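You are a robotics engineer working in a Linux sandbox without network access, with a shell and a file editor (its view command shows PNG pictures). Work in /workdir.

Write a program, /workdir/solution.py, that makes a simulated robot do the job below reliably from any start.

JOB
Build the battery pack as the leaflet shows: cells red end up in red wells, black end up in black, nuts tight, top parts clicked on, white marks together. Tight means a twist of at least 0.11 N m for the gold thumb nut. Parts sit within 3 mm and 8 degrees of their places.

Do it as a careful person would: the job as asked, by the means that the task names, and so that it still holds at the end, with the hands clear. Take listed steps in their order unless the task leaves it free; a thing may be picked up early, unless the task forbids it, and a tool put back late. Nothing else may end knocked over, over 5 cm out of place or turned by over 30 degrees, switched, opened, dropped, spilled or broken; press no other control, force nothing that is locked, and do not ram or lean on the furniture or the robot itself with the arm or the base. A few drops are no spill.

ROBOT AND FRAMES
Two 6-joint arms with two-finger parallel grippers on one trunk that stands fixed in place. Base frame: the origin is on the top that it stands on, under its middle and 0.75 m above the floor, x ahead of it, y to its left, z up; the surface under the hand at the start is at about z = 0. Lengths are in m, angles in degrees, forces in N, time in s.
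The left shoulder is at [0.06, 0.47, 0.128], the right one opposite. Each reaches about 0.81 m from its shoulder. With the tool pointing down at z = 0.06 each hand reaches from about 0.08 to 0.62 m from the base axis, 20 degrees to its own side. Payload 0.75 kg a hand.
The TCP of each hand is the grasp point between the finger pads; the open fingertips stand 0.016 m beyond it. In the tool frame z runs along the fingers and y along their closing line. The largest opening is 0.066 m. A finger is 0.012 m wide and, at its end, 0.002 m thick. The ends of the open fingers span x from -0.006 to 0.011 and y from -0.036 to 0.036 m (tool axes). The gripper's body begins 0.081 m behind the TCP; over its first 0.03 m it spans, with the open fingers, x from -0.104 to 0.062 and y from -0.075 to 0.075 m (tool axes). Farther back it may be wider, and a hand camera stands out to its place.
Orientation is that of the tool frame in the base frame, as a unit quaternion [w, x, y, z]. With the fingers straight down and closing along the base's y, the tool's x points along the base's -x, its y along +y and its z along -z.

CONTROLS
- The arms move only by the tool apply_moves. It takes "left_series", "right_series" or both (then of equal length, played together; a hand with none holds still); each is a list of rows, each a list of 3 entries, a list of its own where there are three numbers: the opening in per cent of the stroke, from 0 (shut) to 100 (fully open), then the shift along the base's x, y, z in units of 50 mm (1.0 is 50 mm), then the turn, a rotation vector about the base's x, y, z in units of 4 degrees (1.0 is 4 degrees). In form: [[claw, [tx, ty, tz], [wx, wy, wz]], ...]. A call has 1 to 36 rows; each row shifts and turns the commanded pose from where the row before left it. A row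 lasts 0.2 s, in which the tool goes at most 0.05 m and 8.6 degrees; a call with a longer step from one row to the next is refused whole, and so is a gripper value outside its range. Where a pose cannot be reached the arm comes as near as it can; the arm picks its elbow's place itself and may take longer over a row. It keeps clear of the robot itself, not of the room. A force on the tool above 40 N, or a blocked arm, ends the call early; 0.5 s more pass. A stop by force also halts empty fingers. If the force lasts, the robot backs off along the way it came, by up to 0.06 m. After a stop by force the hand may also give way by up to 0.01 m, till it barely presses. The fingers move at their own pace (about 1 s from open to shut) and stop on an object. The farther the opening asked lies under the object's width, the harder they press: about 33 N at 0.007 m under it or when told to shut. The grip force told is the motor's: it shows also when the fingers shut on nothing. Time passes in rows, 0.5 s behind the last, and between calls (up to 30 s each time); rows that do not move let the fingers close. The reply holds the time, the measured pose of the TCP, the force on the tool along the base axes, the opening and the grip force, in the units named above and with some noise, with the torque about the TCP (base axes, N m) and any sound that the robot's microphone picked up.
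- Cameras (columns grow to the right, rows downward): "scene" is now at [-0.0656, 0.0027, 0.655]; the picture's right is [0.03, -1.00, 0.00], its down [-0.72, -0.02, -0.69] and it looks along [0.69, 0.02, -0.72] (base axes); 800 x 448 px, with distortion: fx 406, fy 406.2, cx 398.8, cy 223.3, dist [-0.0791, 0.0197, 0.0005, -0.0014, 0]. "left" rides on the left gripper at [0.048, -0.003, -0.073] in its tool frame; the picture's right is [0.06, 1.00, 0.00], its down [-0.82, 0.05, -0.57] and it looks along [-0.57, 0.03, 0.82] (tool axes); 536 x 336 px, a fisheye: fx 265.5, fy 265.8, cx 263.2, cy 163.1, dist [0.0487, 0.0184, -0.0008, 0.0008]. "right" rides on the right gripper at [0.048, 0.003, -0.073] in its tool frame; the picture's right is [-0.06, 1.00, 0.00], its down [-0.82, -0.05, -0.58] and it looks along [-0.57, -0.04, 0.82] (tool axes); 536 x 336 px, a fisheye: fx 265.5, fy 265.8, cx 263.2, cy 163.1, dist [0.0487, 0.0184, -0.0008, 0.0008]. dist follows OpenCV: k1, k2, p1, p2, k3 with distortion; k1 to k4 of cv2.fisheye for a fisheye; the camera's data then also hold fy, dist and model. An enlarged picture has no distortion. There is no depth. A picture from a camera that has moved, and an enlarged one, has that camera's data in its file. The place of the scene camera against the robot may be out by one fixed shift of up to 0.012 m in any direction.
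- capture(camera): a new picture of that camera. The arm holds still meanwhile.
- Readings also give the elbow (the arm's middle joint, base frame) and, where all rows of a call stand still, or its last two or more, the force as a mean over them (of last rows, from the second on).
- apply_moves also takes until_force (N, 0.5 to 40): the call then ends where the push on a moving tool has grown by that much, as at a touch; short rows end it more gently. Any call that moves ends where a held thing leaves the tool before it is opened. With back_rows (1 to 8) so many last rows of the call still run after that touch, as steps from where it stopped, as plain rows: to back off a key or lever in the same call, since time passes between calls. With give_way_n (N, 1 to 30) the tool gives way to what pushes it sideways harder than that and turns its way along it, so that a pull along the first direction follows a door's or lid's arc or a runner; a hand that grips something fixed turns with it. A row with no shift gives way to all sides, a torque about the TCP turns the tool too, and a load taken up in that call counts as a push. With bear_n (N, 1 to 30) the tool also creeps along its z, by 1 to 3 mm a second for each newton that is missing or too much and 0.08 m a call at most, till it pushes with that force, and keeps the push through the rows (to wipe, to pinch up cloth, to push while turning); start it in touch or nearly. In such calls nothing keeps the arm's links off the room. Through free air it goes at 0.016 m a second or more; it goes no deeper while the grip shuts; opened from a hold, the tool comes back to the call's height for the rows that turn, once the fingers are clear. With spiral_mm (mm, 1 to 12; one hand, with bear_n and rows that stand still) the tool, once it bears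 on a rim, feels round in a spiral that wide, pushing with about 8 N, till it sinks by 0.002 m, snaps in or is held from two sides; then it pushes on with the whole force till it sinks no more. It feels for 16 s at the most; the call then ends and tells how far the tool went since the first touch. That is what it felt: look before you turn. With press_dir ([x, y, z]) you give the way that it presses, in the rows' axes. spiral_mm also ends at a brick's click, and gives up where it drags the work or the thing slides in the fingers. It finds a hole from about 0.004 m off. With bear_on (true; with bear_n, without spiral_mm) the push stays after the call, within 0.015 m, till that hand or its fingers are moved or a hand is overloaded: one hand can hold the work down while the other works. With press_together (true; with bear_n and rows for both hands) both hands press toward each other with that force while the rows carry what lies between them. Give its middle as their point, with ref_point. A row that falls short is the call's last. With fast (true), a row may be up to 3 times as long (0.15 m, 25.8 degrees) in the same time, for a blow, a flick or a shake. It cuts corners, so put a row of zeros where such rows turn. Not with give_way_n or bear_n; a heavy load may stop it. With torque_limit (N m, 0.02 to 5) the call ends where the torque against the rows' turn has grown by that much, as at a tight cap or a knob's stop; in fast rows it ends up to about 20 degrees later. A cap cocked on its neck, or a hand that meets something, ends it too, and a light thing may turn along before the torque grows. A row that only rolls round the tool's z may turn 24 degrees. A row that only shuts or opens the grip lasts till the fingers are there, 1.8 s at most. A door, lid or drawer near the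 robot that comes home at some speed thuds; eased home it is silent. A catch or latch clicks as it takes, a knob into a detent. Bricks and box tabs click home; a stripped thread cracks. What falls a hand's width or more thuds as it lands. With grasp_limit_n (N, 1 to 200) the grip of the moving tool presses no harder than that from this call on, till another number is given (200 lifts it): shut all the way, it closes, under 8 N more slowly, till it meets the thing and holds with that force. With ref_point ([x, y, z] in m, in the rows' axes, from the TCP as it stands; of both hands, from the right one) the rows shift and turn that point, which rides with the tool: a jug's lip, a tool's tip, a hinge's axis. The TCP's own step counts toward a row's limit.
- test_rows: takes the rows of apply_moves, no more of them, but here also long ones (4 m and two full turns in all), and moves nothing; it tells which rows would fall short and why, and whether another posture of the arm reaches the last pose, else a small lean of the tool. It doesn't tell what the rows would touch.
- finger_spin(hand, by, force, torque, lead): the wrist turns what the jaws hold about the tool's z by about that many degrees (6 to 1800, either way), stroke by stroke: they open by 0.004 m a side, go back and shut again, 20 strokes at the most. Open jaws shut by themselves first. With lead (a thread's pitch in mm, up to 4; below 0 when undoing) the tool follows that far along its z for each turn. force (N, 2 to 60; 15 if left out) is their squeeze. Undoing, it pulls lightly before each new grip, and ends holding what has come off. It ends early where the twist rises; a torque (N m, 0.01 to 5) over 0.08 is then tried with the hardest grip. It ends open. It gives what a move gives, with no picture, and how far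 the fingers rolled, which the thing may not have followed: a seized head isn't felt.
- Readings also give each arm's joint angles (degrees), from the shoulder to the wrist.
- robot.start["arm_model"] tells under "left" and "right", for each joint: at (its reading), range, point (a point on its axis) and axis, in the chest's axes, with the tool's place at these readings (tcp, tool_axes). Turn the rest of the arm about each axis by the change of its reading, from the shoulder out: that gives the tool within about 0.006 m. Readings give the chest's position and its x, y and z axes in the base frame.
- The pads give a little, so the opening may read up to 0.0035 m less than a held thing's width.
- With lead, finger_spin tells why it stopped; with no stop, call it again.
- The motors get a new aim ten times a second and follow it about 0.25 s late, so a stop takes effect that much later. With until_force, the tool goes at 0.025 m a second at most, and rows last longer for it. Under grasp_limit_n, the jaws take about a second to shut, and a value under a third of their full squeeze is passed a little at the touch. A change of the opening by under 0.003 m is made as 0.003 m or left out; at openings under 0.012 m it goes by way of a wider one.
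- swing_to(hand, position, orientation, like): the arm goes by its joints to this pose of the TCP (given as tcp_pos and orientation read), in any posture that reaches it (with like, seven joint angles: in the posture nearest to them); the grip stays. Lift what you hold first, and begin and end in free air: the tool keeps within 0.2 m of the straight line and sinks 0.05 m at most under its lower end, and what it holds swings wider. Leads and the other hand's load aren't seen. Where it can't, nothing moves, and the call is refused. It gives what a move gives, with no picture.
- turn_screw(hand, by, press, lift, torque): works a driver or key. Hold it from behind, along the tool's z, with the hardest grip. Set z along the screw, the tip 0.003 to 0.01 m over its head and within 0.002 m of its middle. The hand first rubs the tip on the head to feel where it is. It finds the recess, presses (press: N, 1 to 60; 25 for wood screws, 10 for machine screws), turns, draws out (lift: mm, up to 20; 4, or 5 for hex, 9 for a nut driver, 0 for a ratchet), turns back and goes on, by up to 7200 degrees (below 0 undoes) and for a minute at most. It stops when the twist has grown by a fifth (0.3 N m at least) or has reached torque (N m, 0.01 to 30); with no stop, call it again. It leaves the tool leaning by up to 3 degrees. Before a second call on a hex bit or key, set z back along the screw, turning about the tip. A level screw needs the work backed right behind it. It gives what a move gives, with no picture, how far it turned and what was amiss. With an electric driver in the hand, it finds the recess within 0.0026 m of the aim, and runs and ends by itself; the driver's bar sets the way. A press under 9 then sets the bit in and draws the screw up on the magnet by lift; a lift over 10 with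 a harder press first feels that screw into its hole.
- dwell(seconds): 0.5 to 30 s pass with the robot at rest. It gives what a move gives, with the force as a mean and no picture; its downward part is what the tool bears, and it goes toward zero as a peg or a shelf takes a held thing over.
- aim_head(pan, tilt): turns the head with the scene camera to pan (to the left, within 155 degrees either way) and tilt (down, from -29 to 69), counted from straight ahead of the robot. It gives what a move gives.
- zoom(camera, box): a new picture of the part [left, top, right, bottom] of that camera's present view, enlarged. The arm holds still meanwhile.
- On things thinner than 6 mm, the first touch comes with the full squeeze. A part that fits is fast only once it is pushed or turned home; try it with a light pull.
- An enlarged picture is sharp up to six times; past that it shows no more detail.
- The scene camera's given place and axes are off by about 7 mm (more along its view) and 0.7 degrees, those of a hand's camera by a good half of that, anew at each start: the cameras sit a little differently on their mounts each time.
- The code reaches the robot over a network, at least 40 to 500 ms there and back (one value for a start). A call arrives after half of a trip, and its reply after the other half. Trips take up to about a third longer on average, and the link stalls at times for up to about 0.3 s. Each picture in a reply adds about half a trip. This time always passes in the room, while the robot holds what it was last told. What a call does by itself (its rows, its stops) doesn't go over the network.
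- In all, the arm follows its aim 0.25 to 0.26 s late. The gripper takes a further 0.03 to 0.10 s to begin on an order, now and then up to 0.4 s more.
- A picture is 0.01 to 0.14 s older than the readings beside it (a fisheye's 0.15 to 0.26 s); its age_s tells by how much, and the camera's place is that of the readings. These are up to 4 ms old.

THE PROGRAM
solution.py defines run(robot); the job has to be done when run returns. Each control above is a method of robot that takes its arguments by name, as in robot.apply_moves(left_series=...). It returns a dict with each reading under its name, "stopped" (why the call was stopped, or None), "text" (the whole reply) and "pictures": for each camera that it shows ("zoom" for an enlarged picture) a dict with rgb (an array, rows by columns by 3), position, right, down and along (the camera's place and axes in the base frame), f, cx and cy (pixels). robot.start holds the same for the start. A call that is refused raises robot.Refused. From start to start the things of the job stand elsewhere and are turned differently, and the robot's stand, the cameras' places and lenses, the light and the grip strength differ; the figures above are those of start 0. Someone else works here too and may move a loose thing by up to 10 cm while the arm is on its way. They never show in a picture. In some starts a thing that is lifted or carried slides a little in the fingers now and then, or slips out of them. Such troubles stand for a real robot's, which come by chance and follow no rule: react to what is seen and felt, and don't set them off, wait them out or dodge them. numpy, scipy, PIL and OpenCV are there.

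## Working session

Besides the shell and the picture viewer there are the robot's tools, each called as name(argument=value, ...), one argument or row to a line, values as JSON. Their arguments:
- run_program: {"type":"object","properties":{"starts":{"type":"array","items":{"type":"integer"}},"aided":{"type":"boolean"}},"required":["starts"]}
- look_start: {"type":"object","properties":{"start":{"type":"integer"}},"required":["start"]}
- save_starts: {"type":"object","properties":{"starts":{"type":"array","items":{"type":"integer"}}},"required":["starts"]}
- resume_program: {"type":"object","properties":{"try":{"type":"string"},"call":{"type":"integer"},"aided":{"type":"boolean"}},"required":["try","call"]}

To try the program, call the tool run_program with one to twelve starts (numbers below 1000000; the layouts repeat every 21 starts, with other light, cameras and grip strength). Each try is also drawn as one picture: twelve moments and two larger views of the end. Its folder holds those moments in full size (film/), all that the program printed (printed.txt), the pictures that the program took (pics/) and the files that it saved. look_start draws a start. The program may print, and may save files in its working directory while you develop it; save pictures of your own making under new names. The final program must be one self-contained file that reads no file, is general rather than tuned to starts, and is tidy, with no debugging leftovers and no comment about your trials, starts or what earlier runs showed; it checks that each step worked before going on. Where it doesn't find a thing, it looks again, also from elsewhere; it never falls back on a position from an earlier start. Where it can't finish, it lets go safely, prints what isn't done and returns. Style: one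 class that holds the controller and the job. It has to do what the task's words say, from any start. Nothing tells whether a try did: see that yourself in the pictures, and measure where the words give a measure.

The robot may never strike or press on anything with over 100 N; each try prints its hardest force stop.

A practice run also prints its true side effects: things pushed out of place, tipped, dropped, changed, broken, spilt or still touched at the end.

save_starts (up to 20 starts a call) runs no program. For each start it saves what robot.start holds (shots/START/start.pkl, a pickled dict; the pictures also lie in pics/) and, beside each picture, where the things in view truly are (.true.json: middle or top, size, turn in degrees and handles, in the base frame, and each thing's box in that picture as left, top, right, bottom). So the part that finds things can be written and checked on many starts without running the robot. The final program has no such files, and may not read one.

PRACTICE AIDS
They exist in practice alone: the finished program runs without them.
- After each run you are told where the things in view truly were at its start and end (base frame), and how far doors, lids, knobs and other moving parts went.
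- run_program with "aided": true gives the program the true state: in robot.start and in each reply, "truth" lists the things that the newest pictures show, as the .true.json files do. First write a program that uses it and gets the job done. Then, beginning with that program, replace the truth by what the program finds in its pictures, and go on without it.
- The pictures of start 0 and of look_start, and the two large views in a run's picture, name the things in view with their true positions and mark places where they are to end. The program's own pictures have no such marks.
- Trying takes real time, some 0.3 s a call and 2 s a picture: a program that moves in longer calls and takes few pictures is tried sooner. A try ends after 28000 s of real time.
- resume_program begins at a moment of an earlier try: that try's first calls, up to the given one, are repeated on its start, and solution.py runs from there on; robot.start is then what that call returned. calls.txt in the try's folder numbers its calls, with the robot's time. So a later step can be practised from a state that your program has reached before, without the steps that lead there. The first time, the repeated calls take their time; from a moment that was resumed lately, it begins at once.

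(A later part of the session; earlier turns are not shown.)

```bash
cd /workdir && cat src/50_job.py dev/wrap.py dev/snap.py dev/snap.sh dev/v.sh dev/ed.py
```

```text
    # ------------------------------------------------------------ the job

    def seated(self, kind):
        return next((part for part in self.parts if part.place and part.kind is kind), None)

    def host(self, target):
        """The seated part that a place lies on, if it does not lie on the holder."""
        return self.seated(target.on)

    def seat(self, target):
        return (self.host(target) or self.holder).T @ target.T

    def occupant(self, target):
        return next((part for part in self.parts if part.place is target), None)

    def done(self, target):
        return any(part.place is target and part.fast for part in self.parts)

    def miss(self, part, target):
        """How far a part lies from a place: sideways, in height, and by its turn."""
        seat = self.seat(target)
        shift = middle(part) - place(seat, part.shape.middle)
        if len(part.kind.spins) > 2:
            return norm(shift[:2]), shift[2], angle(part.T[:3, 2], seat[:3, 2])
        return norm(shift[:2]), shift[2], min(apart(part.T, seat @ spin)[1] for spin in part.kind.spins)

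    def confirm(self, arm, part, pushed_home):
        """Looks whether a part that was let go is in its place, and whether it is all the way down."""
        self.look(arm, self.region(arm, part), [(part, 1.5, 2)], 3)
        aside, high, turned = self.miss(part, part.place)
        self.note('miss', part, part.place)
        if part.score < 0.3:
            self.forget(part)
        elif aside > 2.6 or turned > 7 or high > part.kind.gates[-1] - 1:
            part.place = None
        else:
            part.fast = pushed_home and high < 1.6

    def bring(self, target):
        """Takes a loose part to a place, or one stage nearer to it."""
        self.survey()
        if not self.loose(target.kind):
            self.hunt(target.kind)
        route = self.plan(self.loose(target.kind), self.seat(target))
        self.note('plan', route)
        part = route.part
        first, *stages, last = route.stops
        self.pick(part, first)
        if stages and not stages[0].aloft:
            return self.lay_down(first.arm, stages[0].T)
        if stages:
            self.hand_over(part, *stages)
        clicks = self.clicks
        self.insert(last.arm, target)
        self.let_go(last.arm)
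        self.rise(last.arm, 35)
        self.confirm(last.arm, part, part.kind is not NUT and (self.clicks > clicks or not target.on))

    def fasten(self, part):
        """Makes a part fast that is in its place; one that will not go down is to be taken out again."""
        if part.kind is NUT:
            self.tighten(part)
        else:
            self.confirm(self.press(part), part, True)
        if not part.fast:
            part.place = None

    def recover(self):
        """Frees both hands and takes them out of the way."""
        for arm in sorted(self.arms, key=lambda one: one.held is not None):
            if arm.held and arm.opening < arm.width - 5:
                self.forget(arm.held)
                self.let_go(arm, 14)
            if arm.held and arm.held.place:
                self.let_go(arm)
            if place(arm.T, TIP)[2] < 150:
                self.rise(arm, 40)
            if arm.held:
                self.find_pack(self.tiles()[0])
                self.lay_down(arm)
            self.park(arm)

    def attempt(self, step, *arguments):
        """Runs a step and tells whether it went without trouble."""
        try:
            step(*arguments)
        except (RuntimeError, ValueError, cv2.error, self.robot.Refused) as trouble:
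            print(f'Trouble: {trouble}.')
            self.note('trouble', trouble)
            return False
        return True

    def clear_hands(self):
        return any(self.attempt(self.recover) for _ in range(3))

    def persist(self, step, done, tries):
        """Repeats a step till it is done; after any trouble the hands are freed first."""
        for _ in range(tries):
            if done() or not (self.attempt(step) or self.clear_hands()):
                break
        return done()

    def fill(self, target):
        return self.persist(lambda: self.fasten(part) if (part := self.occupant(target)) else self.bring(target),
                            lambda: self.done(target), 12)

    def spread_arms(self):
        """Takes the arms out of the head camera's view, high above whatever stands on the bench."""
        for arm in self.arms:
            raised, goal = arm.read - 8 * np.eye(6)[1], joint_angles(arm.shoulder, arm.rest)
            self.drive(arm, [*np.linspace(arm.read, raised, 4)[1:], *np.linspace(raised, goal, 22)[1:]])
            self.trust(arm)

    def prepare(self):
        """Finds what stands on the bench and calibrates the arms; tells whether that worked."""
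        return (any(self.attempt(self.spread_arms) for _ in range(2))
                and any(self.attempt(self.find_fixtures, *gaze) for gaze in ((0, 52), (0, 47), (8, 56), (-8, 56)))
                and self.attempt(self.survey)
                and all(self.persist(lambda: self.calibrate(arm), lambda: arm.calibrated, 4) for arm in self.arms))

    def build(self):
        if self.prepare():
            all(self.fill(target) for target in PLACES)
            if not self.clear_hands():
                for arm in self.arms:
                    self.attempt(self.let_go, arm, 20)
        left = [target.name for target in PLACES if not self.done(target)]
        print(f'Not done: {", ".join(left)}.' if left else 'The pack is built.')


def run(robot):
    PackBuilder(robot).build()


import pickle, time, traceback
np.set_printoptions(precision=2, suppress=True, linewidth=200)
_out = []
import builtins
def print(*a):
    _out.append(' '.join(str(x) for x in a).replace('np.float64', '').replace('np.int64', ''))
    if _out[-1].startswith(('Trouble', 'Not done', 'The pack')): builtins.print(_out[-1][:110])
def r2(x): return np.round(np.asarray(x, float), 2)
class Dev(PackBuilder):
    def __init__(s, robot):
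        s.log = []; s.ready = []; s.n = 0; s.start = {k: v for k, v in robot.start.items()}
        global SNAP
        if robot.start['t'] < 5: SNAP = None
        if SNAP: s.robot = robot; restore(s, SNAP)
        else: super().__init__(robot)
    def call(s, control, **kw):
        pre = {a.name: dict(aim=a.aim.copy(), way=a.way.copy(), command=a.command.copy(), read=a.read.copy()) for a in s.arms}
        r = super().call(control, **kw); s.n += 1
        d = {k: v for k, v in r.items() if k != 'pictures'}
        d['pictures'] = {c: {k: v for k, v in p.items() if k != 'rgb'} for c, p in r.get('pictures', {}).items()}
        d.update(control=control, args=kw, pre=pre, who=[f.name for f in traceback.extract_stack()[-8:-1]], post={a.name: dict(read=a.read.copy(), T=a.T.copy()) for a in s.arms})
        s.log.append(d)
        if r.get('stopped'): print(s.n, 'STOPPED', r['stopped'])
        snd = [l for l in r.get('text', '').split('\n') if any(w in l for w in ('sound', 'heard', 'click', 'thud', 'crack', 'microphone', 'snap'))]
        if snd: print(s.n, 'SOUND', snd)
        return r
    def learn(s, arm, free, view):
        m = arm.mount; q = free.step @ inverse(free.prior) @ free.step; super().learn(arm, free, view); s.last = free
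        if q > 25: print(s.n, '  SURPRISE', round(q))
        if not s.parts or arm.name not in s.ready: print(s.n, '  cal', r2(free.step), r2(twist_between(m, arm.mount)))
    def look(s, arm, points, subjects, reach=3):
        before = [p.T.copy() for p, _, _ in subjects]; g = arm.grip.copy() if arm.held else None
        v = super().look(arm, points, subjects, reach)
        print(s.n, '  look', arm.name[0], r2(s.last.step), *[(p.kind.name, round(p.score, 2), r2(twist_between(b if p is not arm.held else g, p.T if p is not arm.held else arm.grip)).tolist()) for (p, _, _), b in zip(subjects, before)], 'H', r2(agreement(v, s.holder)))
        return v
    def tiles(s):
        v = super().tiles()
        if s.parts: print(s.n, ' tiles H', r2(agreement(v, s.holder)), ' '.join(f"{p.kind.name[:3]}{'*' * bool(p.place)}:{a[0]:.2f}/{a[1]}" for p in s.parts for a in [agreement(v, p)]))
        return v
    def calibrate(s, arm):
        super().calibrate(arm); s.ready.append(arm.name); print(s.n, 'calib', arm.name, arm.errors[:9], 'mount', twist_between(arm.given_mount, arm.mount))
    def note(s, what, *a):
        if what == 'plan':
            print(s.n, 'plan', round(a[0].cost, 1), [(t.arm.name, round(angle(-(t.T @ t.hold.T)[:3, 2], Z)), round(t.hold.width), joint_angles(t.arm.base, t.T @ t.hold.T).round().astype(int).tolist()) for t in a[0].stops]); return
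        if what == 'mount': print(s.n, 'mount', r2(twist_between(a[0].given_mount, a[0].mount)), [r2(agreement([v], t)).tolist() for v, t in a[1]]); s.pairs = None; return
        if what == 'miss': print(s.n, '  miss', r2(s.miss(*a)), 'holder', r2(twist_between(s.tray.T, s.holder.T)[[0, 1, 5]])); return
        if what == 'trouble':
            if not isinstance(a[0], RuntimeError): print(traceback.format_exc()[-900:])
            return
        if what == 'twist': print(s.n, '    twist', round(a[1][-1] - a[1][0], 3), 'lag', r2(twist_between(true_pose(a[0], a[0].aim), a[0].T))); return
        if what == 'nut': print(s.n, '    nut', r2(s.miss(a[0], a[0].place)), 'holder', r2(twist_between(s.tray.T, s.holder.T)[[0, 1, 5]])); return
        if what == 'stroke': print(s.n, 'stroke', a[0].name, round(angle(-a[1][:3, 2], Z)), a[2], joint_angles(a[0].base, a[1]).round()); return
        if what == 'bear': print(s.n, '    bear', r2(twist_between(true_pose(a[0], a[0].aim), a[0].T)), s.log[-1].get(a[0].name + '_mean force')); return
        arm, seat = a[:2]; part = a[2] if len(a) > 2 else arm.held
        h = (part.shape.high - part.shape.low)[2] / 2
        foot = part.shape.middle - h * Z * np.sign(seat[2, 2])
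        last = [e for e in s.log if arm.name + '_wrist_force' in e][-1]
        print(s.n, '   ', what, place(part.T, foot) - place(seat, foot), twist_between(seat, part.T)[3:], 'F', last[arm.name + '_wrist_force'], 'open', round(arm.opening, 1))
    def fill(s, target):
        k = [i for i, p in enumerate(PLACES) if p is target][0]
        if k >= UPTO: return False
        if s.done(target): return True
        open(f'snap_{k}.txt', 'w').write(f'{s.n} ' + snapshot(s)); print(s.n, '=====', k, target.name, 'cpu', round(time.process_time()))
        return super().fill(target)
    def prepare(s):
        if SNAP:
            for a in s.arms: a.rest = pose([330, 620 * a.side, 260], tool(30 * a.side, 0))
        return bool(SNAP) or super().prepare()
    def save(s):
        pickle.dump(s.log, open('log.pkl', 'wb')); pickle.dump(s.start, open('start.pkl', 'wb'))
def run(robot):
    b = Dev(robot)
    try: b.build()
    except Exception: print(traceback.format_exc()[-1500:])
    finally: b.save(); print('calls', b.n, 'cpu', round(time.process_time())); open('dev.txt', 'w').write('\n'.join(_out) + '\n')

import io, base64, zlib
def _named():
    out = {}
    for k, v in globals().items():
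        if isinstance(v, Record) and k.isupper():
            out[k] = v
            if hasattr(v, 'shape') and k != 'BASE': out[k + '.shape'] = v.shape
    for k, v in enumerate(FINGERTIPS + FINGER_ROOTS + [l for _, l in LINKS]): out['arm%d' % k] = v
    for k, v in enumerate(PLACES): out['place%d' % k] = v
    return out
def snapshot(s):
    ids = {id(v): k for k, v in _named().items()}; f = io.BytesIO()
    class P(pickle.Pickler):
        def persistent_id(_, o): return ids.get(id(o)) if isinstance(o, Record) else None
    d = {k: v for k, v in vars(s).items() if k not in ('robot', 'log', 'start', 'last')}
    d['lenses'] = {c: {**p, 'rgb': np.zeros(p['rgb'].shape[:2] + (0,))} for c, p in s.lenses.items()}
    P(f).dump(d); return base64.b64encode(zlib.compress(f.getvalue())).decode()
def restore(s, text):
    names = _named()
    class U(pickle.Unpickler):
        def persistent_load(_, k): return names[k]
    vars(s).update(U(io.BytesIO(zlib.decompress(base64.b64decode(text)))).load())
SNAP, UPTO = None, 99
SNAP = 'eJzVfAk4lOvfv11SEUK2opQkESHL3GMnS7aQ7Ev2fc++pcVOKYVsRYlUkjA3RVolCZXsKrtUlIr/cD+j0+90Tp3zf6/rfX9zdSXjnpnv/vl8vs+jcKrjBCeyxUdImkActZedlW1gmhnxn1Qudgd80ojPONo7+KTZxZG7pWk5UsTRuNi5edt5py2e9raxc7Nb/OcyD3dvRx9Hd7e0OFY3X1ePQGELG3cvO2FXXxcfRysvL6vAtLgVFl52Nu5u3j5evjY+aanE9148mRZH62aLjqSmaZDFpCmSW6fFpumlCWiQa1DGpDmsiqO29Qn0sFt4CcUBqbQjh9FPKePIZdO0tbV3zxMfi39pkPmkWR9RZE+89VHANPEK3KbINdInwQEnY+4Z1BUOgDTij0keOax0YFz4NAemP34WB/HV6FXSEIVlEvtKRrb4aipbd3+3v3nxJn3qvBTpIWi1Y6+IYJEY8PrMMFRR2g/RR1u5uLvZ/82rsdMAezUkvdviq8kPpKnifZnFFh5xFDYBxO8CRh8SH4+I3wUSv3MeOkV8ZBCDtPCdL+uBhQfRYkfvn7lLjT5TYICF+94guAbL4GiWrFAa+Fr0rkXLGg8ab96Ip5k0/NF9ald3WzuXtDgaLytbRyviP6it7O0svNNUQYpbevyebpk4qgOOLnZpcVu3+7t7Ods6em338nXz3i4iKm7h7WPl5bNru4ejDfF7EQmLxeoR9iAGJI7Sy976zyZq1ZJrrafUIItNc2D7MfMOnD/L+6KJvqQE/1iWP4/5b70tu6B0yoMwtafg3HIVfl+KC5CS7ug6m/GW3ygnY+KrS9PsDtuYFYOv7N7tTFMT4KGZxl1auWPwl+W08GLx1RKyNXrD4Fvsh5ftEXlQlTKAfqNAH/h1OS28emiT6LJirj6QY3912Lu8ANqEPZcLNB5e/GgHcVW8x8nFzGLF5OFNKq2F8rG1wb5bLCaPM6jQ/qqYqNAnrh+0ymkTnygEajoL7qYA1Eu7sU7cDX4oItoDjt4OdoF2f6iiO0MBrd/eX/+rgtAh12KnWCwIjSMOWovZRnPqd5K9EBGWZqWOyQ8tgJjHjGWcTUBT8oi85WDrb6ZyoQxgyCVISiW5VvTKPaXR4LdSKfXplu0Fy2Hw+exCNgrAhYU2Y/zdVG53yyOvpu4Dh2NMnlb354OJe7cVLjn+X07lvcVMqjiE/k4afeOWHXAM8PH1IkLLAvpQLwx877Q4Bn1HVw8XO20rVztvDyubBQzYooeBj4MVERPiaNT2aCop66XpxpEb/MwbDapDCx+jGK7Nx8bQMD8BrpNvex9RHgrnP9tGeQrXECpmOyrzrELwN5SvLTwPKD+tWTznxtDz9FJ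ZC+7N11hLwwZZvNqRyIHrWdU4o843o8dgC8HWdY44IybAwfbbQ6vIWPBkf/uYXIyXr7XDDWS/Q1UclYGe/L40XYeav7PaZ01DZw/xU8Lob5ZR6PkBhaNfOZyXm+PE72yglCkKwVvTLj4PnbFzuFj5XdpRVgTralrOt+5y+HGpilBBGXNCjcUQrbqbFe7zwmAjnksU6qGm+DdWr0DxttDRlDdQ/pX1/+diTq2grK2o9t8XdE1leRVNZQMLlT17DH5l/VrpfI0J4qe9HJvgod7nAdxSYwOorShBVR6/jR3eCb8dV8lAfB6Ol88vnptS1mDScXlOiMmSWJU0aIjfK7cvVdqWEh71T2fqfNSBazyRvWj964NflSP65cE/tn4lyXp9NWXl/z7zl4Kvp66g/99hvV0ctQeRbC3O0j94slxRWVNTGA3OX/jRekWDzXjPE1DpWpN4sWkc3rR+9kEuQh84daWev+kUip/p9VQOJj5/rK38pcWeJ/B5F3uzBk8QpFKVs6M7p4NP5Bp9IOQaBGqfrJDVWKcMrDa+j2uen4BNV9szbBQMfqsF4qicHd1s0+KoFswmDnhadz87LxcrDyK4jHi2j97herEgQYgyI82BPo7G28bKxcqLCBAOGorLZMqYiX9GQNohomdx1EQu6uOQ5rScnIxs4afHo1mko9qZ8NhPPVwWkCWOZvGrWJruH7PvMPeLQG06Fhr+4e44OLa5sPGG5hO4++jVgedmeeCx8govP6lgvM/njhxmjSegBogkUD4eBxvKV/NNrgwH9lF72n3bN9S+ZX2+g6IqDzqseCryZMoOMATfruj7PAHKB69WfVER/a1AOVETHXOiIf6l60RL/FsVDH8+HTlxPM1p2cIPSG5fp/QeqzXFguK06o8/svlWW5LCyIIi4sREfBYLx45/GI7g8uQd31ibwA5f3+26HBOwpbz4nvZpX7CfcaRI2jAYf7ljK5UoxwS4mLcvk5a9Cfgoxw++qT8IBo6xm7Sf1MGr01O47FobBu/SbxszdXIF/Aqly64T6/+KbwfN3c3/OhzXR8lFL3z5MRw+T5TZzHyGfhaOkLpSttEm5j+HQ/QfhkNLPCWmDtcDcuGyu9zJI4DH1CCMtv8IcCx8wjBiEYq3JfAc60gegdWUZ5In5XrAx85lvZ4yMaBep74NssjiNyasUlM7bQs4E00svI8mwVfG1vDN3ARQHSjQvKv6b8MxUvRF3VIo6sdwBLooN3vovflZOKpsNWOC2db8ORwiP4YjboW+jryist7vjZgzhNP32ogjYU19ZXusszfISLSnGX7oAXJEl6ePOITg56Ikrs56eMMMoQsVr4nnjittML14xgDW3X91K/ajLF798d3Tp+94AI2m+BKpcQPoxkV/dZRYKg8+Kn5iMNX+/djE0SCz00jxeTUvfG6ji+yP8dn23GJk+aPBn8XHcfmnkQIP7j/HR+I/4rNcU11b4/eiE29xSjuWmGn54rpd0RKpMEg0iev6pB3cUDSN97MJwb< truncated 3599 characters >lAk7iKc71QGdbgA/9I7OwBz7IGKeMAItb8MF5yg2gki3hZPXBJTAC7H8bZULSqgOUDVfo2YHjQtYRtU4d8NQtMerfyyUQOqW6P+O1+M6vM9lr+RQORfw42HEk3REeC+6pP4b3g5+L5eg+yBz3Ho0p0nUWGSArNi4zjBdM6Sn3sDS5o/pkiCNc38Tdb97uCI7b7Izb52wJ/x9mNJZZslP7VO5rjOyjqDbg6yybtinmAHVIkPkloHkj739vQyG8DByRf9dn3+kD56Tq7gLA6Yx+QlFlzeDTsBLe+X6TeEqXCLj3VPdeFkTf1tvXAJ8Nz16JaWGXPIszq46/kTJTiAD9hQe14K3rOQjSm5bwz4d6H54v8C9d8DrD4zbqL8GVUi/xhk2FM82+rBW6PGjvPxp+CBC9WpCvKpsGKnUW6RyfEl++9l5W/emLkP5LRZToY3e0E3o7ltiVY7wW2vG3TZZjZL8SiZze/VE1gDvAlHeNKq9wNa+qbV6vXSYNu9uA0JWoZAcIsGedmsIdw5HhptxaMAYx+dWmnEpgi3OZgH6E7dhl+E5j6Vn7eHcTT25ynW8UJje/2ROSVxiL/LXOelKA0Cqn3u9OTqgAyp0qtUpUaAEpufO4vQfHEYR/3H8l5qsT6jr6L8cVsg/2wVUsk2pQ8AtzsHkjMiToF2vccM777BJftZ3DesqItKhXdbpuXYT6eAAi4/ymf7cuCnIzeujT44sxSPPSe3ha8PgJDW7Ib0kZBbUPz4hXFXllOwI6Au63hqKJT8zHHCKzcJpDZmRtCI2gOri9sSR4Q8QBVbUvbouBIkcL7yBSkpsKoUH5CRnQ+zJdtbmS/4gzlxSw6aSR5YP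EWrIynlB8UHOrjcx53BJwaED/pxaH4CTTRfHjc6LPbfrSeoPnfcQPlzZrNf9E9+kHdm5/nn4LVNDkd3wvd5qzSpPCuRrwO4K5e55QYdBB0BG50vPE2F+zgyC/0Ppy2d4z01y3fk9g2wq71B7mpvETDbvEnYd9wdSPR2rk6XlwJz9RYXch0JgI7D7JbAXWNAiNEpPupsBzSkImPWxgG4uVeZ/KrkWXDwpcAYH6Up3Ot8dVjmWiBI+dqpsN/fBZz3m+HaMewBOTO6DVKD7EFRBsI/CQwfSPNTqRfNl1as/0REUX0OqqP8fXJB/k3zryS83vZuyf6K4k0P11vGgfvd8ybJV5NAcTrvgG7eSbha2DoUxiQs5f1JpKTwp80v4O5tO7K33DwDxPwfiJzZfwRk1kQp9NvrQlvP0tvzNjUg3TjqG423Icw43aY4qmEJeiL3g92h8uCFH441Pj0LxEvpD+eFB0KuNee68DWJ8KHVy0N7HvjBTV5eh9bFWsGztO4XO/p8lj73//cRzFKi2nuw/hc65X/vsXwT4i+RGL63YPi3RxLhA1MQmp9H8tB8eeKB+s//BarPjosof6T321BhksTFnwx6RY8+5JuLhLTBnc8KrD1AXkn+sIiS+1JcXVzx50oJJ0BxsNjtR0YZkPBRW7pgXAeYN7ncK+ing41bDY7otomDhFkdRh7mF4R6Ox+70ikF6HReavuZL1TA9niI80wAAPweF+czufaA8RkhW/AlAh54ZR97I1sYEC4lVQm1iAC+TX2lLoe2ADZrxM9kMP6Cx/D9awLCP/+HCB+GsPnp8hTNF1iH+m8Gq0+S/VWYf7rHj0rAtGpg+yTrMD+VAVAztK35/D56yc/eo6HV18+kw5Zyw9wp/4sw2Gal78Y8DzA1GE/v2qgLE6qCGu4bR8FEgVXUw4AXNECZsxc5NsGeSDMG06c8UKq7+mjTfmNov7rO5GSiLWD7kNNozaYKBPsaVl84YATmvrmNmV9VA5cumfPvdtIEZhqIf4YMIX72EuMv20sRvm+wRvi3/hLCB66NaH5yHkLzxeQk6j+S/ReDUP7mHyD/+A9wXNjYXgYmOub113e5LcUjSex6Qg6vH9BZ8UTGm1ITKlAJXqHTdoKDLhrqpSZ+UOyA2rqu21mwIHID/VzpPrDmOe5EUKsN5NjBdnwyqhcXCjaVFDZYATrK5UxT4/aAn/tb74k4QdjVK1zCvcEI8J1hZJNmN4QNa0WXRQhZwUmyV4v82gTjn4cOIX7WFI74y5NVCN9Z/RD+cccjfDjAieZn/PYf58u9YlSf0lj+pF8h//IG+NtcP8IlPyMLRdVcP8VCMSeJJl7dWCD3jGJGzWsv4Ghl2aMcZwC1+L/VEUKS4VaDXMGnzaog0vcy1cm4XcBYIZoh+SYDdBJZ4RvNvRdmmDbgfRhNYGoayw6yW8HggyV+OEdUH1yiaciWZxSCnqF8DDc65P/H5tDvPv635pVbBdJHrJh+2MqN+DWrOOKfLOmIn7XdQ/yl/gTC93sY/vVg+EB6Px9svrzG+q8Nq8+VWP5I5x5fXXto5kQXCIdiL/i5K6DYUyqXzBUB8OH9ozx8lYeAWXRncOipHHCmt6O9X2YzINuptyO+QR+WfXZzXrm3DtdkdzLeYuAYFB2TYZgTzgE8fEBy02cf8PnGbEfPLg1gThXzlDtIFQqbUgUlEbHo3hTSfycxfbT7MdIPttcRv17LhvjnxGPEz+xMEX/pfo7wvUIY4R/JfukQND8/Y/NljA313xWsPknn8jH/zn04Zgh6n4FStWVUXGJ+wFJWcl5wIATQvNK1uHM8EpJt1GFOqNICFAeHp6Sb8CBr2lrhwQ0a4BKwdXLaUAdanNB53sqWDBKz1Iw2mUTBtnMabfYn3KHIWmbWLSNWkDb8bZdThwgoxvRtkSHSf5dfIn2kv6N5UT/YuKku8uvOdYh/fk5D/Gx6HeIvdBi+L+XpPcKHdGx+smHzxasF9R/p3DMsfxdVkX8ce0dnB93ywAur6PhgWktg1EDTF29/DH49X9N6PmcDHAtUGdG9SQMYSq442I4N4phCncaMyr0hHzPnuLtsOpgIHuuS2Z8MV30+3BGRzwt3d5+GO09ogNGZXP1lzLvgqrOYfvdA+rb8FtJ/41Tii/pI8gvSD1mPEL8Oc0f8U3hH9yI/k7mM+AvJ/hclCP+2vkb4cNcNzU+TZ2i+kM7J3kX1eW0Xyl/pbuRfymb9XFbOXCB1SEj2PLUv5N9Bh7Py3AYFfatYil6sgVwRRtFKyhRAY1CH+15jBhhMPIdLpwgEB2QVew0nbeDH8bKLdKskwC0h0Zeq07zw+oGT+hHrWEEoF9pP7Mf0O+9ppG+X8SP9NzGB9JHnZqQfHN4jfr3yNuKfsx6In5HsNxFF+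E5TjfDvMIYPNzai+Uk6RxGD+q+yC9WnM5Y/a8y/jbdTyusuN4J6Oguya3wacMuVt1VcloaA/Crr47VPKWAlr5eC21k/wGTkh+97dhSkRbw1qp0IAH4VVjdxK/iA9ccTTYnjRN26YzlPUJA8aJszXdy/fMX2EwI88ov6/ZMf0reH9iP9J1aF9JGvD9IPu+NNF/l1gBjinyT776/TXeQvndsQvo+7Ifxbq4vwgXRuTOv54nxx1UT9J82P6jPn2LLF/CXyI//ex4Tjm7Vtwd4sJmdl9dXQuOHhTEzpGEEvovyCwmkZYJhPc4Uvkh2YE1bUrn4jAm6en90WXImD9+YEqJg1jYBORLHMEycDyBKJ9ktH0tH+xX4Q7SdW2yL9fuQQ0re0Q0j/aRKQPhosQPpBFOPXJPuvuSF+pnUf8ZfXGL6HeSL8I52Dkmh+qjmi+fLhi/Ji/z1OR/VpgOXvtRHyr+h1z0PuVXbgqgDPnJPqBIGM4Z1t3+gLnHAmnepTDiFIMDM1fswgD8ZAl1whtQV47Ghmmx0iAQrWpx/nvrcDenWg/Rk9A9ovlWL7l+QTaD9x5hTS70KYvo1nQPrvMhfSRwmHkH4g2W+bh/inFcbPOkdZF/lLtyzCd9K5rK3ui/ig/BbNT81MNF92hqD+i72G6lOe9dFi/upnuRf9u+ipFCXw6TYoc8o/3WbJDO8Ynrq/buVDwkHn4+pPM3oI2l1tGs+jBnGb2KWGCfJfcBqzZFxPD1CCTdh+MBfbny0zRPulUmz/shbbT1zH9Hs9pm+ZMf33DNNHJPtvnUb8+hrGP2dwiJ8F7UD8hXSuG8O/In+ED7EhaH7qYPMlCeu/a1h9rk+cXMxfEOZf7uOSmo/RN8Bu9UhBTSFrsI4AbNIyw6FvytnHDQ8MYdy1gqRXX/VAc257k5PTRrCmEO0/N7Cg/aDsDNqfZQ6j/dJliPYvVFRoPzGI6fcvPUjf5ksi/Ueyv9QL6Yd8RsSvTSkQ//S3QPyMdG47hu9hGP6pY/jAkoTmJy02X1rKUf8dPo/qM0EP5U9GGfnXXKLmcmvzNTBqadY70RsFvRqK8/bEckDRIIV6FUNxICV8wsPDQxoqWKD9bim2/zSjRPvB9BNof2aK7ZdCXdD+5YQE2k9EuyD9zsWC9C3J/g+YPoqbQvqBeS3i114Y/1zCFYy/fM1E+N6O4d8maYQPqyLR/CytQfPFeD/qvyvuqD7n7qL87XNA/olbrHrb/KIciITtr79RhQMe+7ytBBRsIJnSLkp7Bk6QtB7tr1mw/a6HMdp/qgSi/aAEI9qf6WH7JT0etH+Z/Ib2E+uskX4n2W/6Euk/kj4axfTDCMavSedUahA/O4DxF/ZZhO99kwj/1GoQPlBcRPOzHpsvJlj/GZxE9bmKq2QxfyfFkH/3OZ4HOSmHgVfvpAqFrshDfIlF/5jgBE4Q28/3X0f7azZ1tN+tvIT2n6KKaD8Yiu3PHLD9ki22f4nC9hMk+08WI33bPof0X9RppI+WkSH9QDq3ngbxT0oOxM90XiH+UimC8D32A8K/WgwfCl3Q/NyBzRfpatR//ARUn5xWKH+3aXct+seSXyutt/0g0KR708SyRgV6iKLrD+PSaD/P2I/211mpaL/7Cdt/5mL7QQpsf7b8FNovHfmP/Ys9pt+7ipG+pedA+s837Ed9pIzxa6FIxD8/TSN+pmSJ+MttDN+/hCP8K+BD+KCLzc+OHjRf7ERQ/63XQPVJJmK7mL9kJuRfm1ct9+HUAHTJidJ/4eLhny440aDLbyLIMtJvSv7pK/iPr+iXlv7+Tr/i11O8xrnANVv6JvfnCWibFiW+2ToNqtqEjw8bheA/ltbpnwt8C9tHxM8ZDcRD6469Z8jODMCrVskhxTglvL1iiYHI8QGwzZ/Cj/FMHjiO1+C/GPAWkpXZx/NTWuHJ/vaBXT6ldfewc3N0s09TxeugH8RRLfyC7N9EQqMn/2g1mULtzMttQ04dCngP6eYZruXa+DNnt08aMsnXyg80uu39tgc/4Ubp5lFmWouugFpbef/sajIlelP2D5e/CKz6qIy/eb6sK/1iCH7xYiWLJR5d47V2t3W0+887/Reu7Yr86hL9XwVZp7KTaZ9x0F8G+eWMUlM/xV8Hebxcv8RM8PeC/ONvRBGtFv23VuNWbrwfbBT2l1Yfe/BKyPfgX1vNVBzkMvbS8t9ZveO/MtZi/32x1pHX1Fqw2kmMgozsTw6J/8oh2ZBct6zSATCiPZi/4lgfYMKZ+Wbd7gakFjt960VWstMryHQmt9KeZZioGodaq463QVLrhZWAg43B/UvTuOzlm1u3rYYAqSX/VRp2/spqZZnVd/nKqyHJao1buZxvWoeAnPy5kOohF3xltsBZC8drgGR14819fYNmfVBYz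TbsvpEvPkGmnnzNlYklq8etKVZUnqmD0umx1YIFPv/OaolfWX0ppuSKB1cnxO1PuhYg83zJar9QqqLM9BD8Ea87MqPOLyHviUNrocHrJauDHGNPHdtih+fjBNSxSkNwmZL3/Sy+fkiyulpOOaec0evfWS35K6uBV+Pk5QNjS1abYiVPsvqK2qX7DataAclqW6zkSVYbsAS/FqpsWrI6FSv5f2a1XRy9vaOfnZuFq7uv209/S3fJ4Ihjptss4kuAvMxclJ7AMJwwD5I9tLcPWlK4h0UeVsVrcmqN2r6bAM8vxFKRZxaClLyPBpLcuSB8q8D6hN20tZm+53SHEwzhoEaZtbd5Hzxp4rG8T2wY9IA3mx9x69X+jsELvwf8Kzt7t45Td1+8DC5lxR4glx2GkzElY87ifZCHp22X27g6vqGIk8Z1fAJoEWie8bsVgTnzqQzhtgIQ7p7F/0KDsjYUHvnScjAIOukxSm6T74N6meeM2dWGwfgtr0dzzga/ZyellaPr38B3i6r9pUOf5GsvCQYz8T5SwD/o4d45vVUbL2mhq3VUQr7WRU6AcfvkHvy91TkF7dkYfNPauLu6Wrn9jBZ89z4jxFnVfFUWxD2f3e//dQIWOlRapJzQgWaH7e8abwrFs31KyaV6+Rbaql7nFaE4CZIPe1DPbBiAPJez1Wh3KODJRLzdJngHQH+DtNxprhTocpN729Crt7CrbD9tx2ab3yqrOCp7L0ePvzVz0jG9auxbIuhqGBUYkXsLpVoy9k/2DoBaQbZrOG9yvGS25I7EhRs2X2Tg3R9Jg7mM6tdZ304CMsa0iK0PrsGZE1faD4unwncwY11A/wC8wtfgTiX7FsbRVmeMrv6931f63rNOK4hD3oHKaSXxy+INZU6rFp74GVFyWkP8yR9uNROcW/yd2/lw7PvF2wHXEs+o4vehZ5w4iN9pO3EuPqe1b/G/znDi+un7k24zSxTNcDch+wCl/BqEV6bfA2WyPYJZ686BqeMZ94tYV+BtuwpnaNTIa+EexhNs++egj9qVF/OrpWppdANdyurpa6s2RR0KlP8+hwuNNh5km3wOtvhvq3bhtwWMQJqlSP0a5DE43WJQ1b6k4a7rjAuuGCuEI5O15BvF+2HOhzEXf7MHwMR1/ZqKuknQHi/Qd2NfO3yw+1vyo6eN8OUFUYGw5LPA6Rn7RpauQniRRYWqXy0QUFE2jnFc2wGaPG+eujjOCA+3J3lmR+Fgfgrd9Q5Zc9CylXNzw0PlRX7utOHnofjjPWbMmmvH7tgGgO1h2cqSCmHQPSL4VNcdH5DkSLbTg+YAtCyMMpW2sYc3pXvMXjD7g2+c7ZnHNM8BeqmB4PvJuTD4w/4bFHsil+IRkqfLNk5mA9WfVc/sp9OAiusufFTpkQaz9Fl1O+slluJhOXFu1ZlzKuAQx4gnrmYX6DE/IX6zVhA2vfHmEHC2gYJx5vGJz4OA5acpD92r8iBhRHj9YJMFkJo/nHL9DR9w8Cqq7a7lAvQH9347fKCFwCPT7K6Q8RXnpF2MDzvlgZu6d1MhjXOGQB6iPffmQR/hcjjyL75Ufsp4qBIURdqqZLafhw/3F69NfOMM9OjebTmU5QOChlZtSJCNgjq7KLdfsKmBxuLD5NsvRYH89WWBJ7/ULdl/4Kr4HvllBUCE8tlXJ95QEJhkkZpECAW3tiQpiq/4fo+ZQBJokJPIBa2ma2zttt6Ee45v8hE/kQqS6+7PDTQ6Q/uEK6wZ6imw81JdwLVBexifsfKVG5kznMktE7SN3g4lEsj0so0EwJpXVjZFpqxwcqP+gfbmbfBRQuO2iwrjhNXaW95uObEChPQaSNWrFOA4olH+GjH/etqr9Uysr4CP5+nuyLGYAzuV/lKhrAhoEJQvV7DHAPhzypB1m1WC9euqjp1qUQI9MZPejVaFS/Zn+rYMsD1PhromQtJ3By+B6nzD6FMSXvC45xqx8xHeS+dqTUwUn+yNhiqXpWpEB9OAqweup0f8KJzgVNimj3cGKkHacfG+B0GT6KH9YrfswDFCSUFihQpQSDx/OS6PDFjh1vEe2iICX0Ybf7vxiQ3cxQ90nqKkAW2lGXzD2c9wrQnPtvZH00DK1xNtrA2NBFOsPuv0Uf4MbiP/FLYWMISWhIND1KLsoZkq8MK5d6aW7sEwZvn2hq/5kVCG74i9Q14kGH6hlnUz5ehSPl3SLlhe7rQArCa7S+bk8ECtWnrPm95gyP/AKL+A8P2eJMUmo6iHCnaA6pH8Oqn8nZCsaFR8lM4fpmXseCw9Zww7v9HYq1AYAgHntp5TFOYgt9lrtHfkACy6k9+rqLEZ9kmZ6Dwpo4SPy+/WsUFK4KvUVs52iw4+CKl/d/TLJMHetPNllvxHAgthIEr67CwhtRj1H89KV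J+cqih/s29FFv2bnD+Rru4aC1j3sjy9oSsBrAdXbmPvPQtF6s9ea+qMBhbtZqrirN/vMSsXd0sRkdQF9koPnA5GeoKJeS+yD94A4gSzngSZRH+/14X7witufR9AXcH4sFkgCmSPzjcG6dgAVUnhML8gO7A3clXp7EwUNDF6ztW4wga6UslqxKuYwsg3R4xL1PpwK3K3MRjqvsbtnOizdGycJ9wzeGZ85Ow0IT94zx3K5klcVOZbofiQ17j7DzXagR85tMXmS+9r1H9HLFB9ZuSj/M0fRP6Frxq0d45rAN8q/D8anT8LzliSXTG+kw3rZRLu7Rw/s+TnU/s7LTp57pDHNSROsIwRvkvHbx0ZVwcSZAliZne+XwuY/UIDcLnmsNKlPchg9gAoeeu+zEXHAwjL32mzH8bBY4+qpHwmPcEXsc/enZVqsCv4caiuqTO4HunRXTh2G1ZFBcTRXuMELgxeucMh5HD11FXu7lt0YKXho0FFtj4cfyj92OuYz4Tnn16XtJ4hA4zcaH7mSKH58oED9R/1KlSfyv0of3w3kX/sCifqmyheA8riGj2j+iz4jT/zqPe9hiU/U27kMN1/nQGdKUY32y4PhzxvRnCPy09ALiqj0Y2Xvl9Tfcr+avAYTzVs+BSiT7a9GkYfuWuZ6pELzUsou84cVwDrOXcEfHtcAPVXMXCk84SDHJ7rrygpDgPGSpG3DOoagJaVlbphuwo0uShXXM+sDrYKzeQ37dwA5lIOF/s8oAOiBZ/UVVdthTJWZYHl5xnhiATCB6EdaH628qD5cmsN6r/pOlSfbCYofzmZyD9eg9j+RL9ewNDFLPKxuWLJT/LdvjfymsJAIwejcN9TAA59Tu24f/UIzOdxW7tR9Tv+XOrhE5y+XAN7G2jfcWpXwIIHJoruHslQm0xfQ5AqGRby3w8ic2+CM4fyCzg4veAbXqamEZFI+Lomlb2QdjccaPgopCGqCx8tk1V+PEQBXqet6DJ/sB4uUxTWdTJkAuuDqDUiZjaDwS0j0c8vrAfBUwj/EjB8uI3NT42XaL4kdGD9J4vq8ymWv9PdyL+Jwq9CAUEfvl87vibIuE86FVidP+RyZ38GuJXqacah4wUr4l8wrAtIXfLzfUadD0VoJxTwbb/q6x8LduE9joeoJoNge1O88OM0MFLJuIlF7w5gr7y9jTZcCfhm7fZxmoqEn/y9ngleVYXLvj7ZxGq0Fxg+O4ujuacCxIfL9G88VoCVETNZ4rFbgZXCTEXd+jWQY69NejcL7//YPRb/1+8xM89H/MUHw3dbDP+0MHywEUXzc9oBzRe6m6j/Puqg+nxajvJHer93m41KKSfTgcFupy8D58Kg2n7fysmTxuBKh/TuxzivpXwGr7LxpqXPBgoU7VEx8vlQ6xF9U0t/KOgb4zMcuiMLgu6wLd8gHUnkeycZLFR0YOGWozUPDurB1xRRmR+H10JFTdqaUdNvhNX81VMT3AyQ79BXgtbENlgkxb5ScfMQoSb9Hvu+bZ9xeYzCNg4WDwjHXyB+9pkC8Rc1DN+3WiP8u4vhQx8BzU9hKjRf7m1F/bcMq0+S/YWYf2XzFK4xrgRA7tR80ddLBpz3vClBxXzw+1yeZmM6+/koXL/6WWKJQyGcdpaXDaG2AaHf2DUedWiDrgez3KyBgTCQ3l7oZLQINHn4IZi9TxyuKjj3ePO+KsIz6x3hMhJkYFyXwWADwzTuccIMhWnCWhC47dQYTv8LITc4cdve7I+41Ev8u5vpPxF4hRD/3JGC+Bklxl9UqhC+4zS9F/HPAcOHy9j8VKJKW5wvh4+g/lvycx/KH8Ee+UdQuBL88XgZKJ9vlli/PXApHq/0Xh4zXB4B/L/KqX+u8QRX7tWzH5tzg1/89csKr2kDi1V25APdKZA7SG9rEKslZGdosHyvoAY3Pevnz8B9xDWu1DZZH8gHyi5GbUrpZocMq10t0nve4YS2TDGXMzLBBAVd99Jyehjtd7pDxZsWBNAgfv1JEPHPd16In1XcQ/wlH8P3S3Pxi/j3ggLhw8V1aH6KJfw4Xz49R/XJ5IXyR8D8MxXc+qKU+TsPdgWFbnznj8GCm49E529FAdYt5567cAQBE6i+JiIzDsgGeDk/ORsI3XqGqTgLXaDpVK56j5MtSNC/0dYXRA+4R0JV39xcD6Xfri0Jo+IFBefPt71N5wLzTvYMkcVjhNuUD8fkksoIL2XCvnU/bMX9z3f83z/+t+aV5lekj2gx/RC0H/Fr5YeIf4pxIX6mOY34SzmG73a9CP8GMHwgvV//SjRfeGdQ/xnooPqUxvJHOtd6zLZWWKwXyJ1sc7/0ug6GcK5pTvRPBMKuldKBxPmj6c0kku2VD3rMzHIkVQxgy0ra/Y8b7OA3acF0M3Y6iHMMDLSaV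YSnFdg9dkfowHBjnuRWzY3g1lHvPd0m7wjC0ZsfupX1EI6uvLsjmo4OFowPL+q/ckwfVWD6YToE8Wuba4h/lpgjfvbgM+Ivmhi+8/sj/CPZz4nNTy5svqz5hPpvGVafpHPimH9nXw4M46JfgYehSeu0WryB0RV15V3mSXAZS2VbQ0M0yFj1lgOPV4DhIa+vZW7xgApKM5RNLUzgm7m2a04oDYgGtA+1s3bBM5svsevR4aBnwQi9TjkrGOetKJqK4IL7bWT8GeqXwZcRSN+KYPrvPqaPDhQi/ZDxDvFrfYx/chxF/GzqHuIvcTiE7yT77TF8+OyC5ufDBjRf9mL9RzrXzYHyV4j5V8TtYqA/eRnQJEGONnIPWMycbYo3OABOdNyyp31gBZuZdlm8S7EBI2oUJuducoDrrs+5/F5xwot9R+HaW8pwhWFndoezAhT8xi1mOt6BM32mnsi7lgHUyme2vX38CSc1hvT7egLSt2zrkP67ewzpo3ExpB9UziB+bWuL+Oelr3qL/IzSBfEXkv0pUwj/hKYRPrTrovm5DJsvpHNbnFF99mL5605G/kmNhKVeMr4C1GYMcnfSFIHVJ9bFZgztgZaF5F9XMsiCojEzgSD9IUKVh1hI8i01ODyVdzDmnCioP12nGfvhMuF6ddFn8/gu3Py19wxVJ9/j7shSXDmxYRzHjO0nbmP6PTIY6duED0j/3QhH+kivGemHeA7Er/EY/xzF+BnJ/t0YvlM+RPiXsBLhAy02P0nnNmP9R8Dqc4IJ5U8F86/jdPWRgfVPwVfatzx37zmDiEnHLRP3HIB4kW+zii032NRp0XJ7VAI88pG/nP5cEore9aFlGdgIzJk8XzgcGyfs3sehLr91lGAlX0XzVaqeIPQF7V/Yy9B+glkC6fd8R6Rv+4yR/ru0DekjXiakH+QiEb8eKkT8k2Q/HuMvL1cifH+A4d9zDB9I565Zo/nSxoz6jx6rz+xslL+55ci/cvzA+Z0iXsB8uuIjjflmMN0dz+4i/4HwKIjz+mx2O67BWSK7zXEYF3Tuw6kjG6oJ6veM16SmjxJ0TIbT+Xkooeydh8FS43MEmTdov7Q9E+1fjtSh/UQRpt+152QW9W1NENJ/mdxIH3lzIf1glIf4Ncn+FQKIn409QvwljhvhuySGf6RzuYxofiqFoflyHuu/7fdQfZ7+iPLHTn5j0b/Ar5lUGkZ+QFYxjXrSkRW0HrwtZJM9iTNbmUyfOtpJ6Fn3JNctbxwX+tD4nNZtOmjpVMRzLPUNbu7N7jPBM6O4ldj+7HIW2i95BKD9y/5GtJ/w+ID0ezmmbymuIf2XfBvpo0FMP5Ds/0iO+OdFPsTPnrYi/sJriPCddO4pQPhQvgfNz0J1NF8Kz6L+g/moPgsGUP4OKCH/OFqZ6FU/3Qbk7V1W98vu4LS4AvSzCosJxqOiTdEc5bhz03Sur/LicXbsoakpb/MJAqHmMW2SF3Gk/SA7tj8zwfZL/rvQ/sXhLNpPTGH6fXYN0retmP5jwvQRyf5zWohf77ZB/PMWxs/eDyP+QjqnheHfk/0IHyrd0Py8is0XXqz/dgag+nyH5W8H5l9fhVCz/MEBEOtFbfResopAf9lT8bDXRVxm58rH0Y5OhPEDqwvGEo8TlLSaaz53HSe0BqD9pwO2H2SNQfuz+etovySK7V8oGdF+IhzT72rUSN9SYvpvKZ8bkX5wxvj18AXEP4UxfkY6l4ThuxaGf+UYPoxg87MVmy+qHqj/uulQfapwo/xxeyD/QsKO2ooQ/Y3WUsy4tqYDZ2OrQ5t89xCO5T7n5VBcCuFDEGf4zuUhBIFdaL9bge0/a7H94H1sf8a1F+2XuN+h/cvZrWg/cSsF6fc8TN+S7H8Tg/TRxkSkH3JXIX5NW4j4J+ncdYy/SAggfP+8F+Gf6RaED4WNaH623kbz5REf6r+UEVSfVrdQ/gI1kX8f6vn3ixH97ahgzpazOoI7HJpvMRmRS3i7trnzRLo44agH2l9LJKH9bjm2/3yI7Qfdsf3ZFWy/5JiG9i+1Cmg/QR6J9DvJflpppP+6MX20FtMPE46IX5PODcUhfsaD8ReuDwjfmyHCP3NmhA/LsfkZhs2XshnUf1ux+jTSRvlru4D8u93IaqJ0MB8UrcipEbhoTbgr0oiPMnDB0d1H+3lRbH8Nsf3uamz/CbPQfjAX25+9zUf7JUls/8KA7SdI9qufRPrWDdN/UopIH6Vh+oF0rucQxj8xfpaC8ZdH5Qjf2/cj/NuB4YO2I5qfTdh82WeL+u9tC6pPdz+UPyZu5J/h0DVuSaK/p5X0A11GjuKeYdcfxIfRfn7VINpf82L73WZs/3kG2w9aY/szXUG0X2o0+HH/UrUS6XdxTN+KYfqPTe5HfdSG8WsxW8Q/5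zF+NgYQf0lRR/h+AsO/wrcIH2pD0Pzcqormy9xx1H/k+Y8X67NTBuVPVw75J1Fe5bGT6O/i9SbBn15v+sUtZuCvvv/1LWbc5dHudjdH4N03CbQbJrvBwKvhNNtNh4EKn0wZd4YP/pPqDqEu4vODNtFn2m6OgCNsDiVnNXXAeOJBfnrPqFqDZw92cQ9FwXBfFcnu3CAwGNe5yXV+AtJcbkhkr/bAk/3tA/sPSiQXrz7qhC8+5yT1tyGgtSmUvNq3qxby9r+VPMxa23fx2UfJLYb4uqdq9aNXltcWcPa83JJljBf1tbm4m5l58fYwJ/BXF0wX7yy78/IcE9mMPD53qsP6SHpI7dXPUytC6izQS1WIL/3hrjKn3RS//G9w/iqquJBdLRk5vn8Z1esaEzeV4yL/MqqczccSCuHvRfWH/7pH/9/brN0om3Q2xfsvbd7USp3UvDf6L21+lzifdPjGv7DZ9L8wznb/hXF2QzY7tfzHvWROnr92JhWuP33JZBSo7rWhjeF5BdTPTSstK78OSS3FNycf4vW5E/ropJN9DB0FcWbHVYTFzwNSqw1ZwKqOsMrvv0/MLZig0D4BSC34j505+Gubrf28ur2Sq5Zs3kz9ydRZfRSIUtwzfb18D54/0e1z89biJZvFNomdfvymE5KJd7vvdw2txZ9dQ9l7+/v9C5rVKcLqHwmgIf0+q8PMwX9uc9SvbR5dIz/QqVkNhl+8VlBh/m6zhjfTNSsfH/zhzH7daK0iGPXB8nlBxHeb2U9uzcn1iqrVul/dWkG0efCMXOvq1EBAspmx/f2ObpmQf25z3K9tfssnziASMQpJNjN2oUIn2Tzc5Fnwkfg8yeYWVlToJJsvOBndDjoRvWRzP1bo/8xmO6fUnw7/73Yq1jceXO5ZAgsVz7XFbx2GTt0rRNh1+2D4oMhu0fuq+NVUo9nh7yYAmaXjwBHlInhVpatc5stZuL60x+Lr9Eq86cXONscQPSi/2VD3vXEffCeiwlIjOQzmvjYk65/8vVvHnDJ+YWTcCO8Q+/hlSO9YIVzNOAyFGTKTdnn2wRsxsdNZ3Or4qYEjXYzjE6DLQ8zjYNJFuCtfSMb8Qh7EZ6R/SMhhxC8zEbtu8UEE0LkInbkS1AeT/WeENNYNg+jXl1Nbv+n+npE5f4vMIvsfivY93FUrNfT45t5bzLW9QYFqD1gN8Wa5RjTHdtDVVibQUx05bowPaRp7b86HIXPhL/x+MCTb5+UwAm8xxORzBPcA60fcJu3OZ+Ge9nfOx8754uk6zr7fHt0Dyi2D/GjMR4CN76OCIx/OQ2UNWT4bV2LhPzKQYpN3BuFZqVQqc8WQacRM7vHUBPyyr26152bP3yoip9JfGPm4tXI147diAFxzxpp438CmAIKHF91rwJ5XaxfLI4O/e79bKXFkAl6IFslPfVcGn9CaGBuqRACy00N6bC+o8IGVzEWJ6QXgobyFp9r8IJwWou0+KvYGblj3kSBir/y7le4r/P8ARBvjTA=='
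#!/bin/bash
# snap.sh run_dir k -> dev/snap.py
cd /workdir; python3 - "$@" <<'P'
import sys
n,t=open(f'runs/{sys.argv[1]}/snap_{sys.argv[2]}.txt').read().split()
open('dev/snap.py','w').write(f'SNAP = {t!r}\n'); print('call',n)
P
#!/bin/bash
# v.sh run_start from_place [to_place] [full]
f=/workdir/runs/$1/dev.txt
awk -v a="===== $2 " -v b="===== $((${3:-$2}+1)) " 'index($0,a){p=1} index($0,b){p=0} p' $f | cut -c1-${W:-170}
def sub(f,a,b):
    f=f if '/' in f else [x for x in __import__('glob').glob('/workdir/src/*') if f in x][0]
    s=open(f).read(); assert s.count(a)==1,(f,a,s.count(a)); open(f,'w').write(s.replace(a,b))
```

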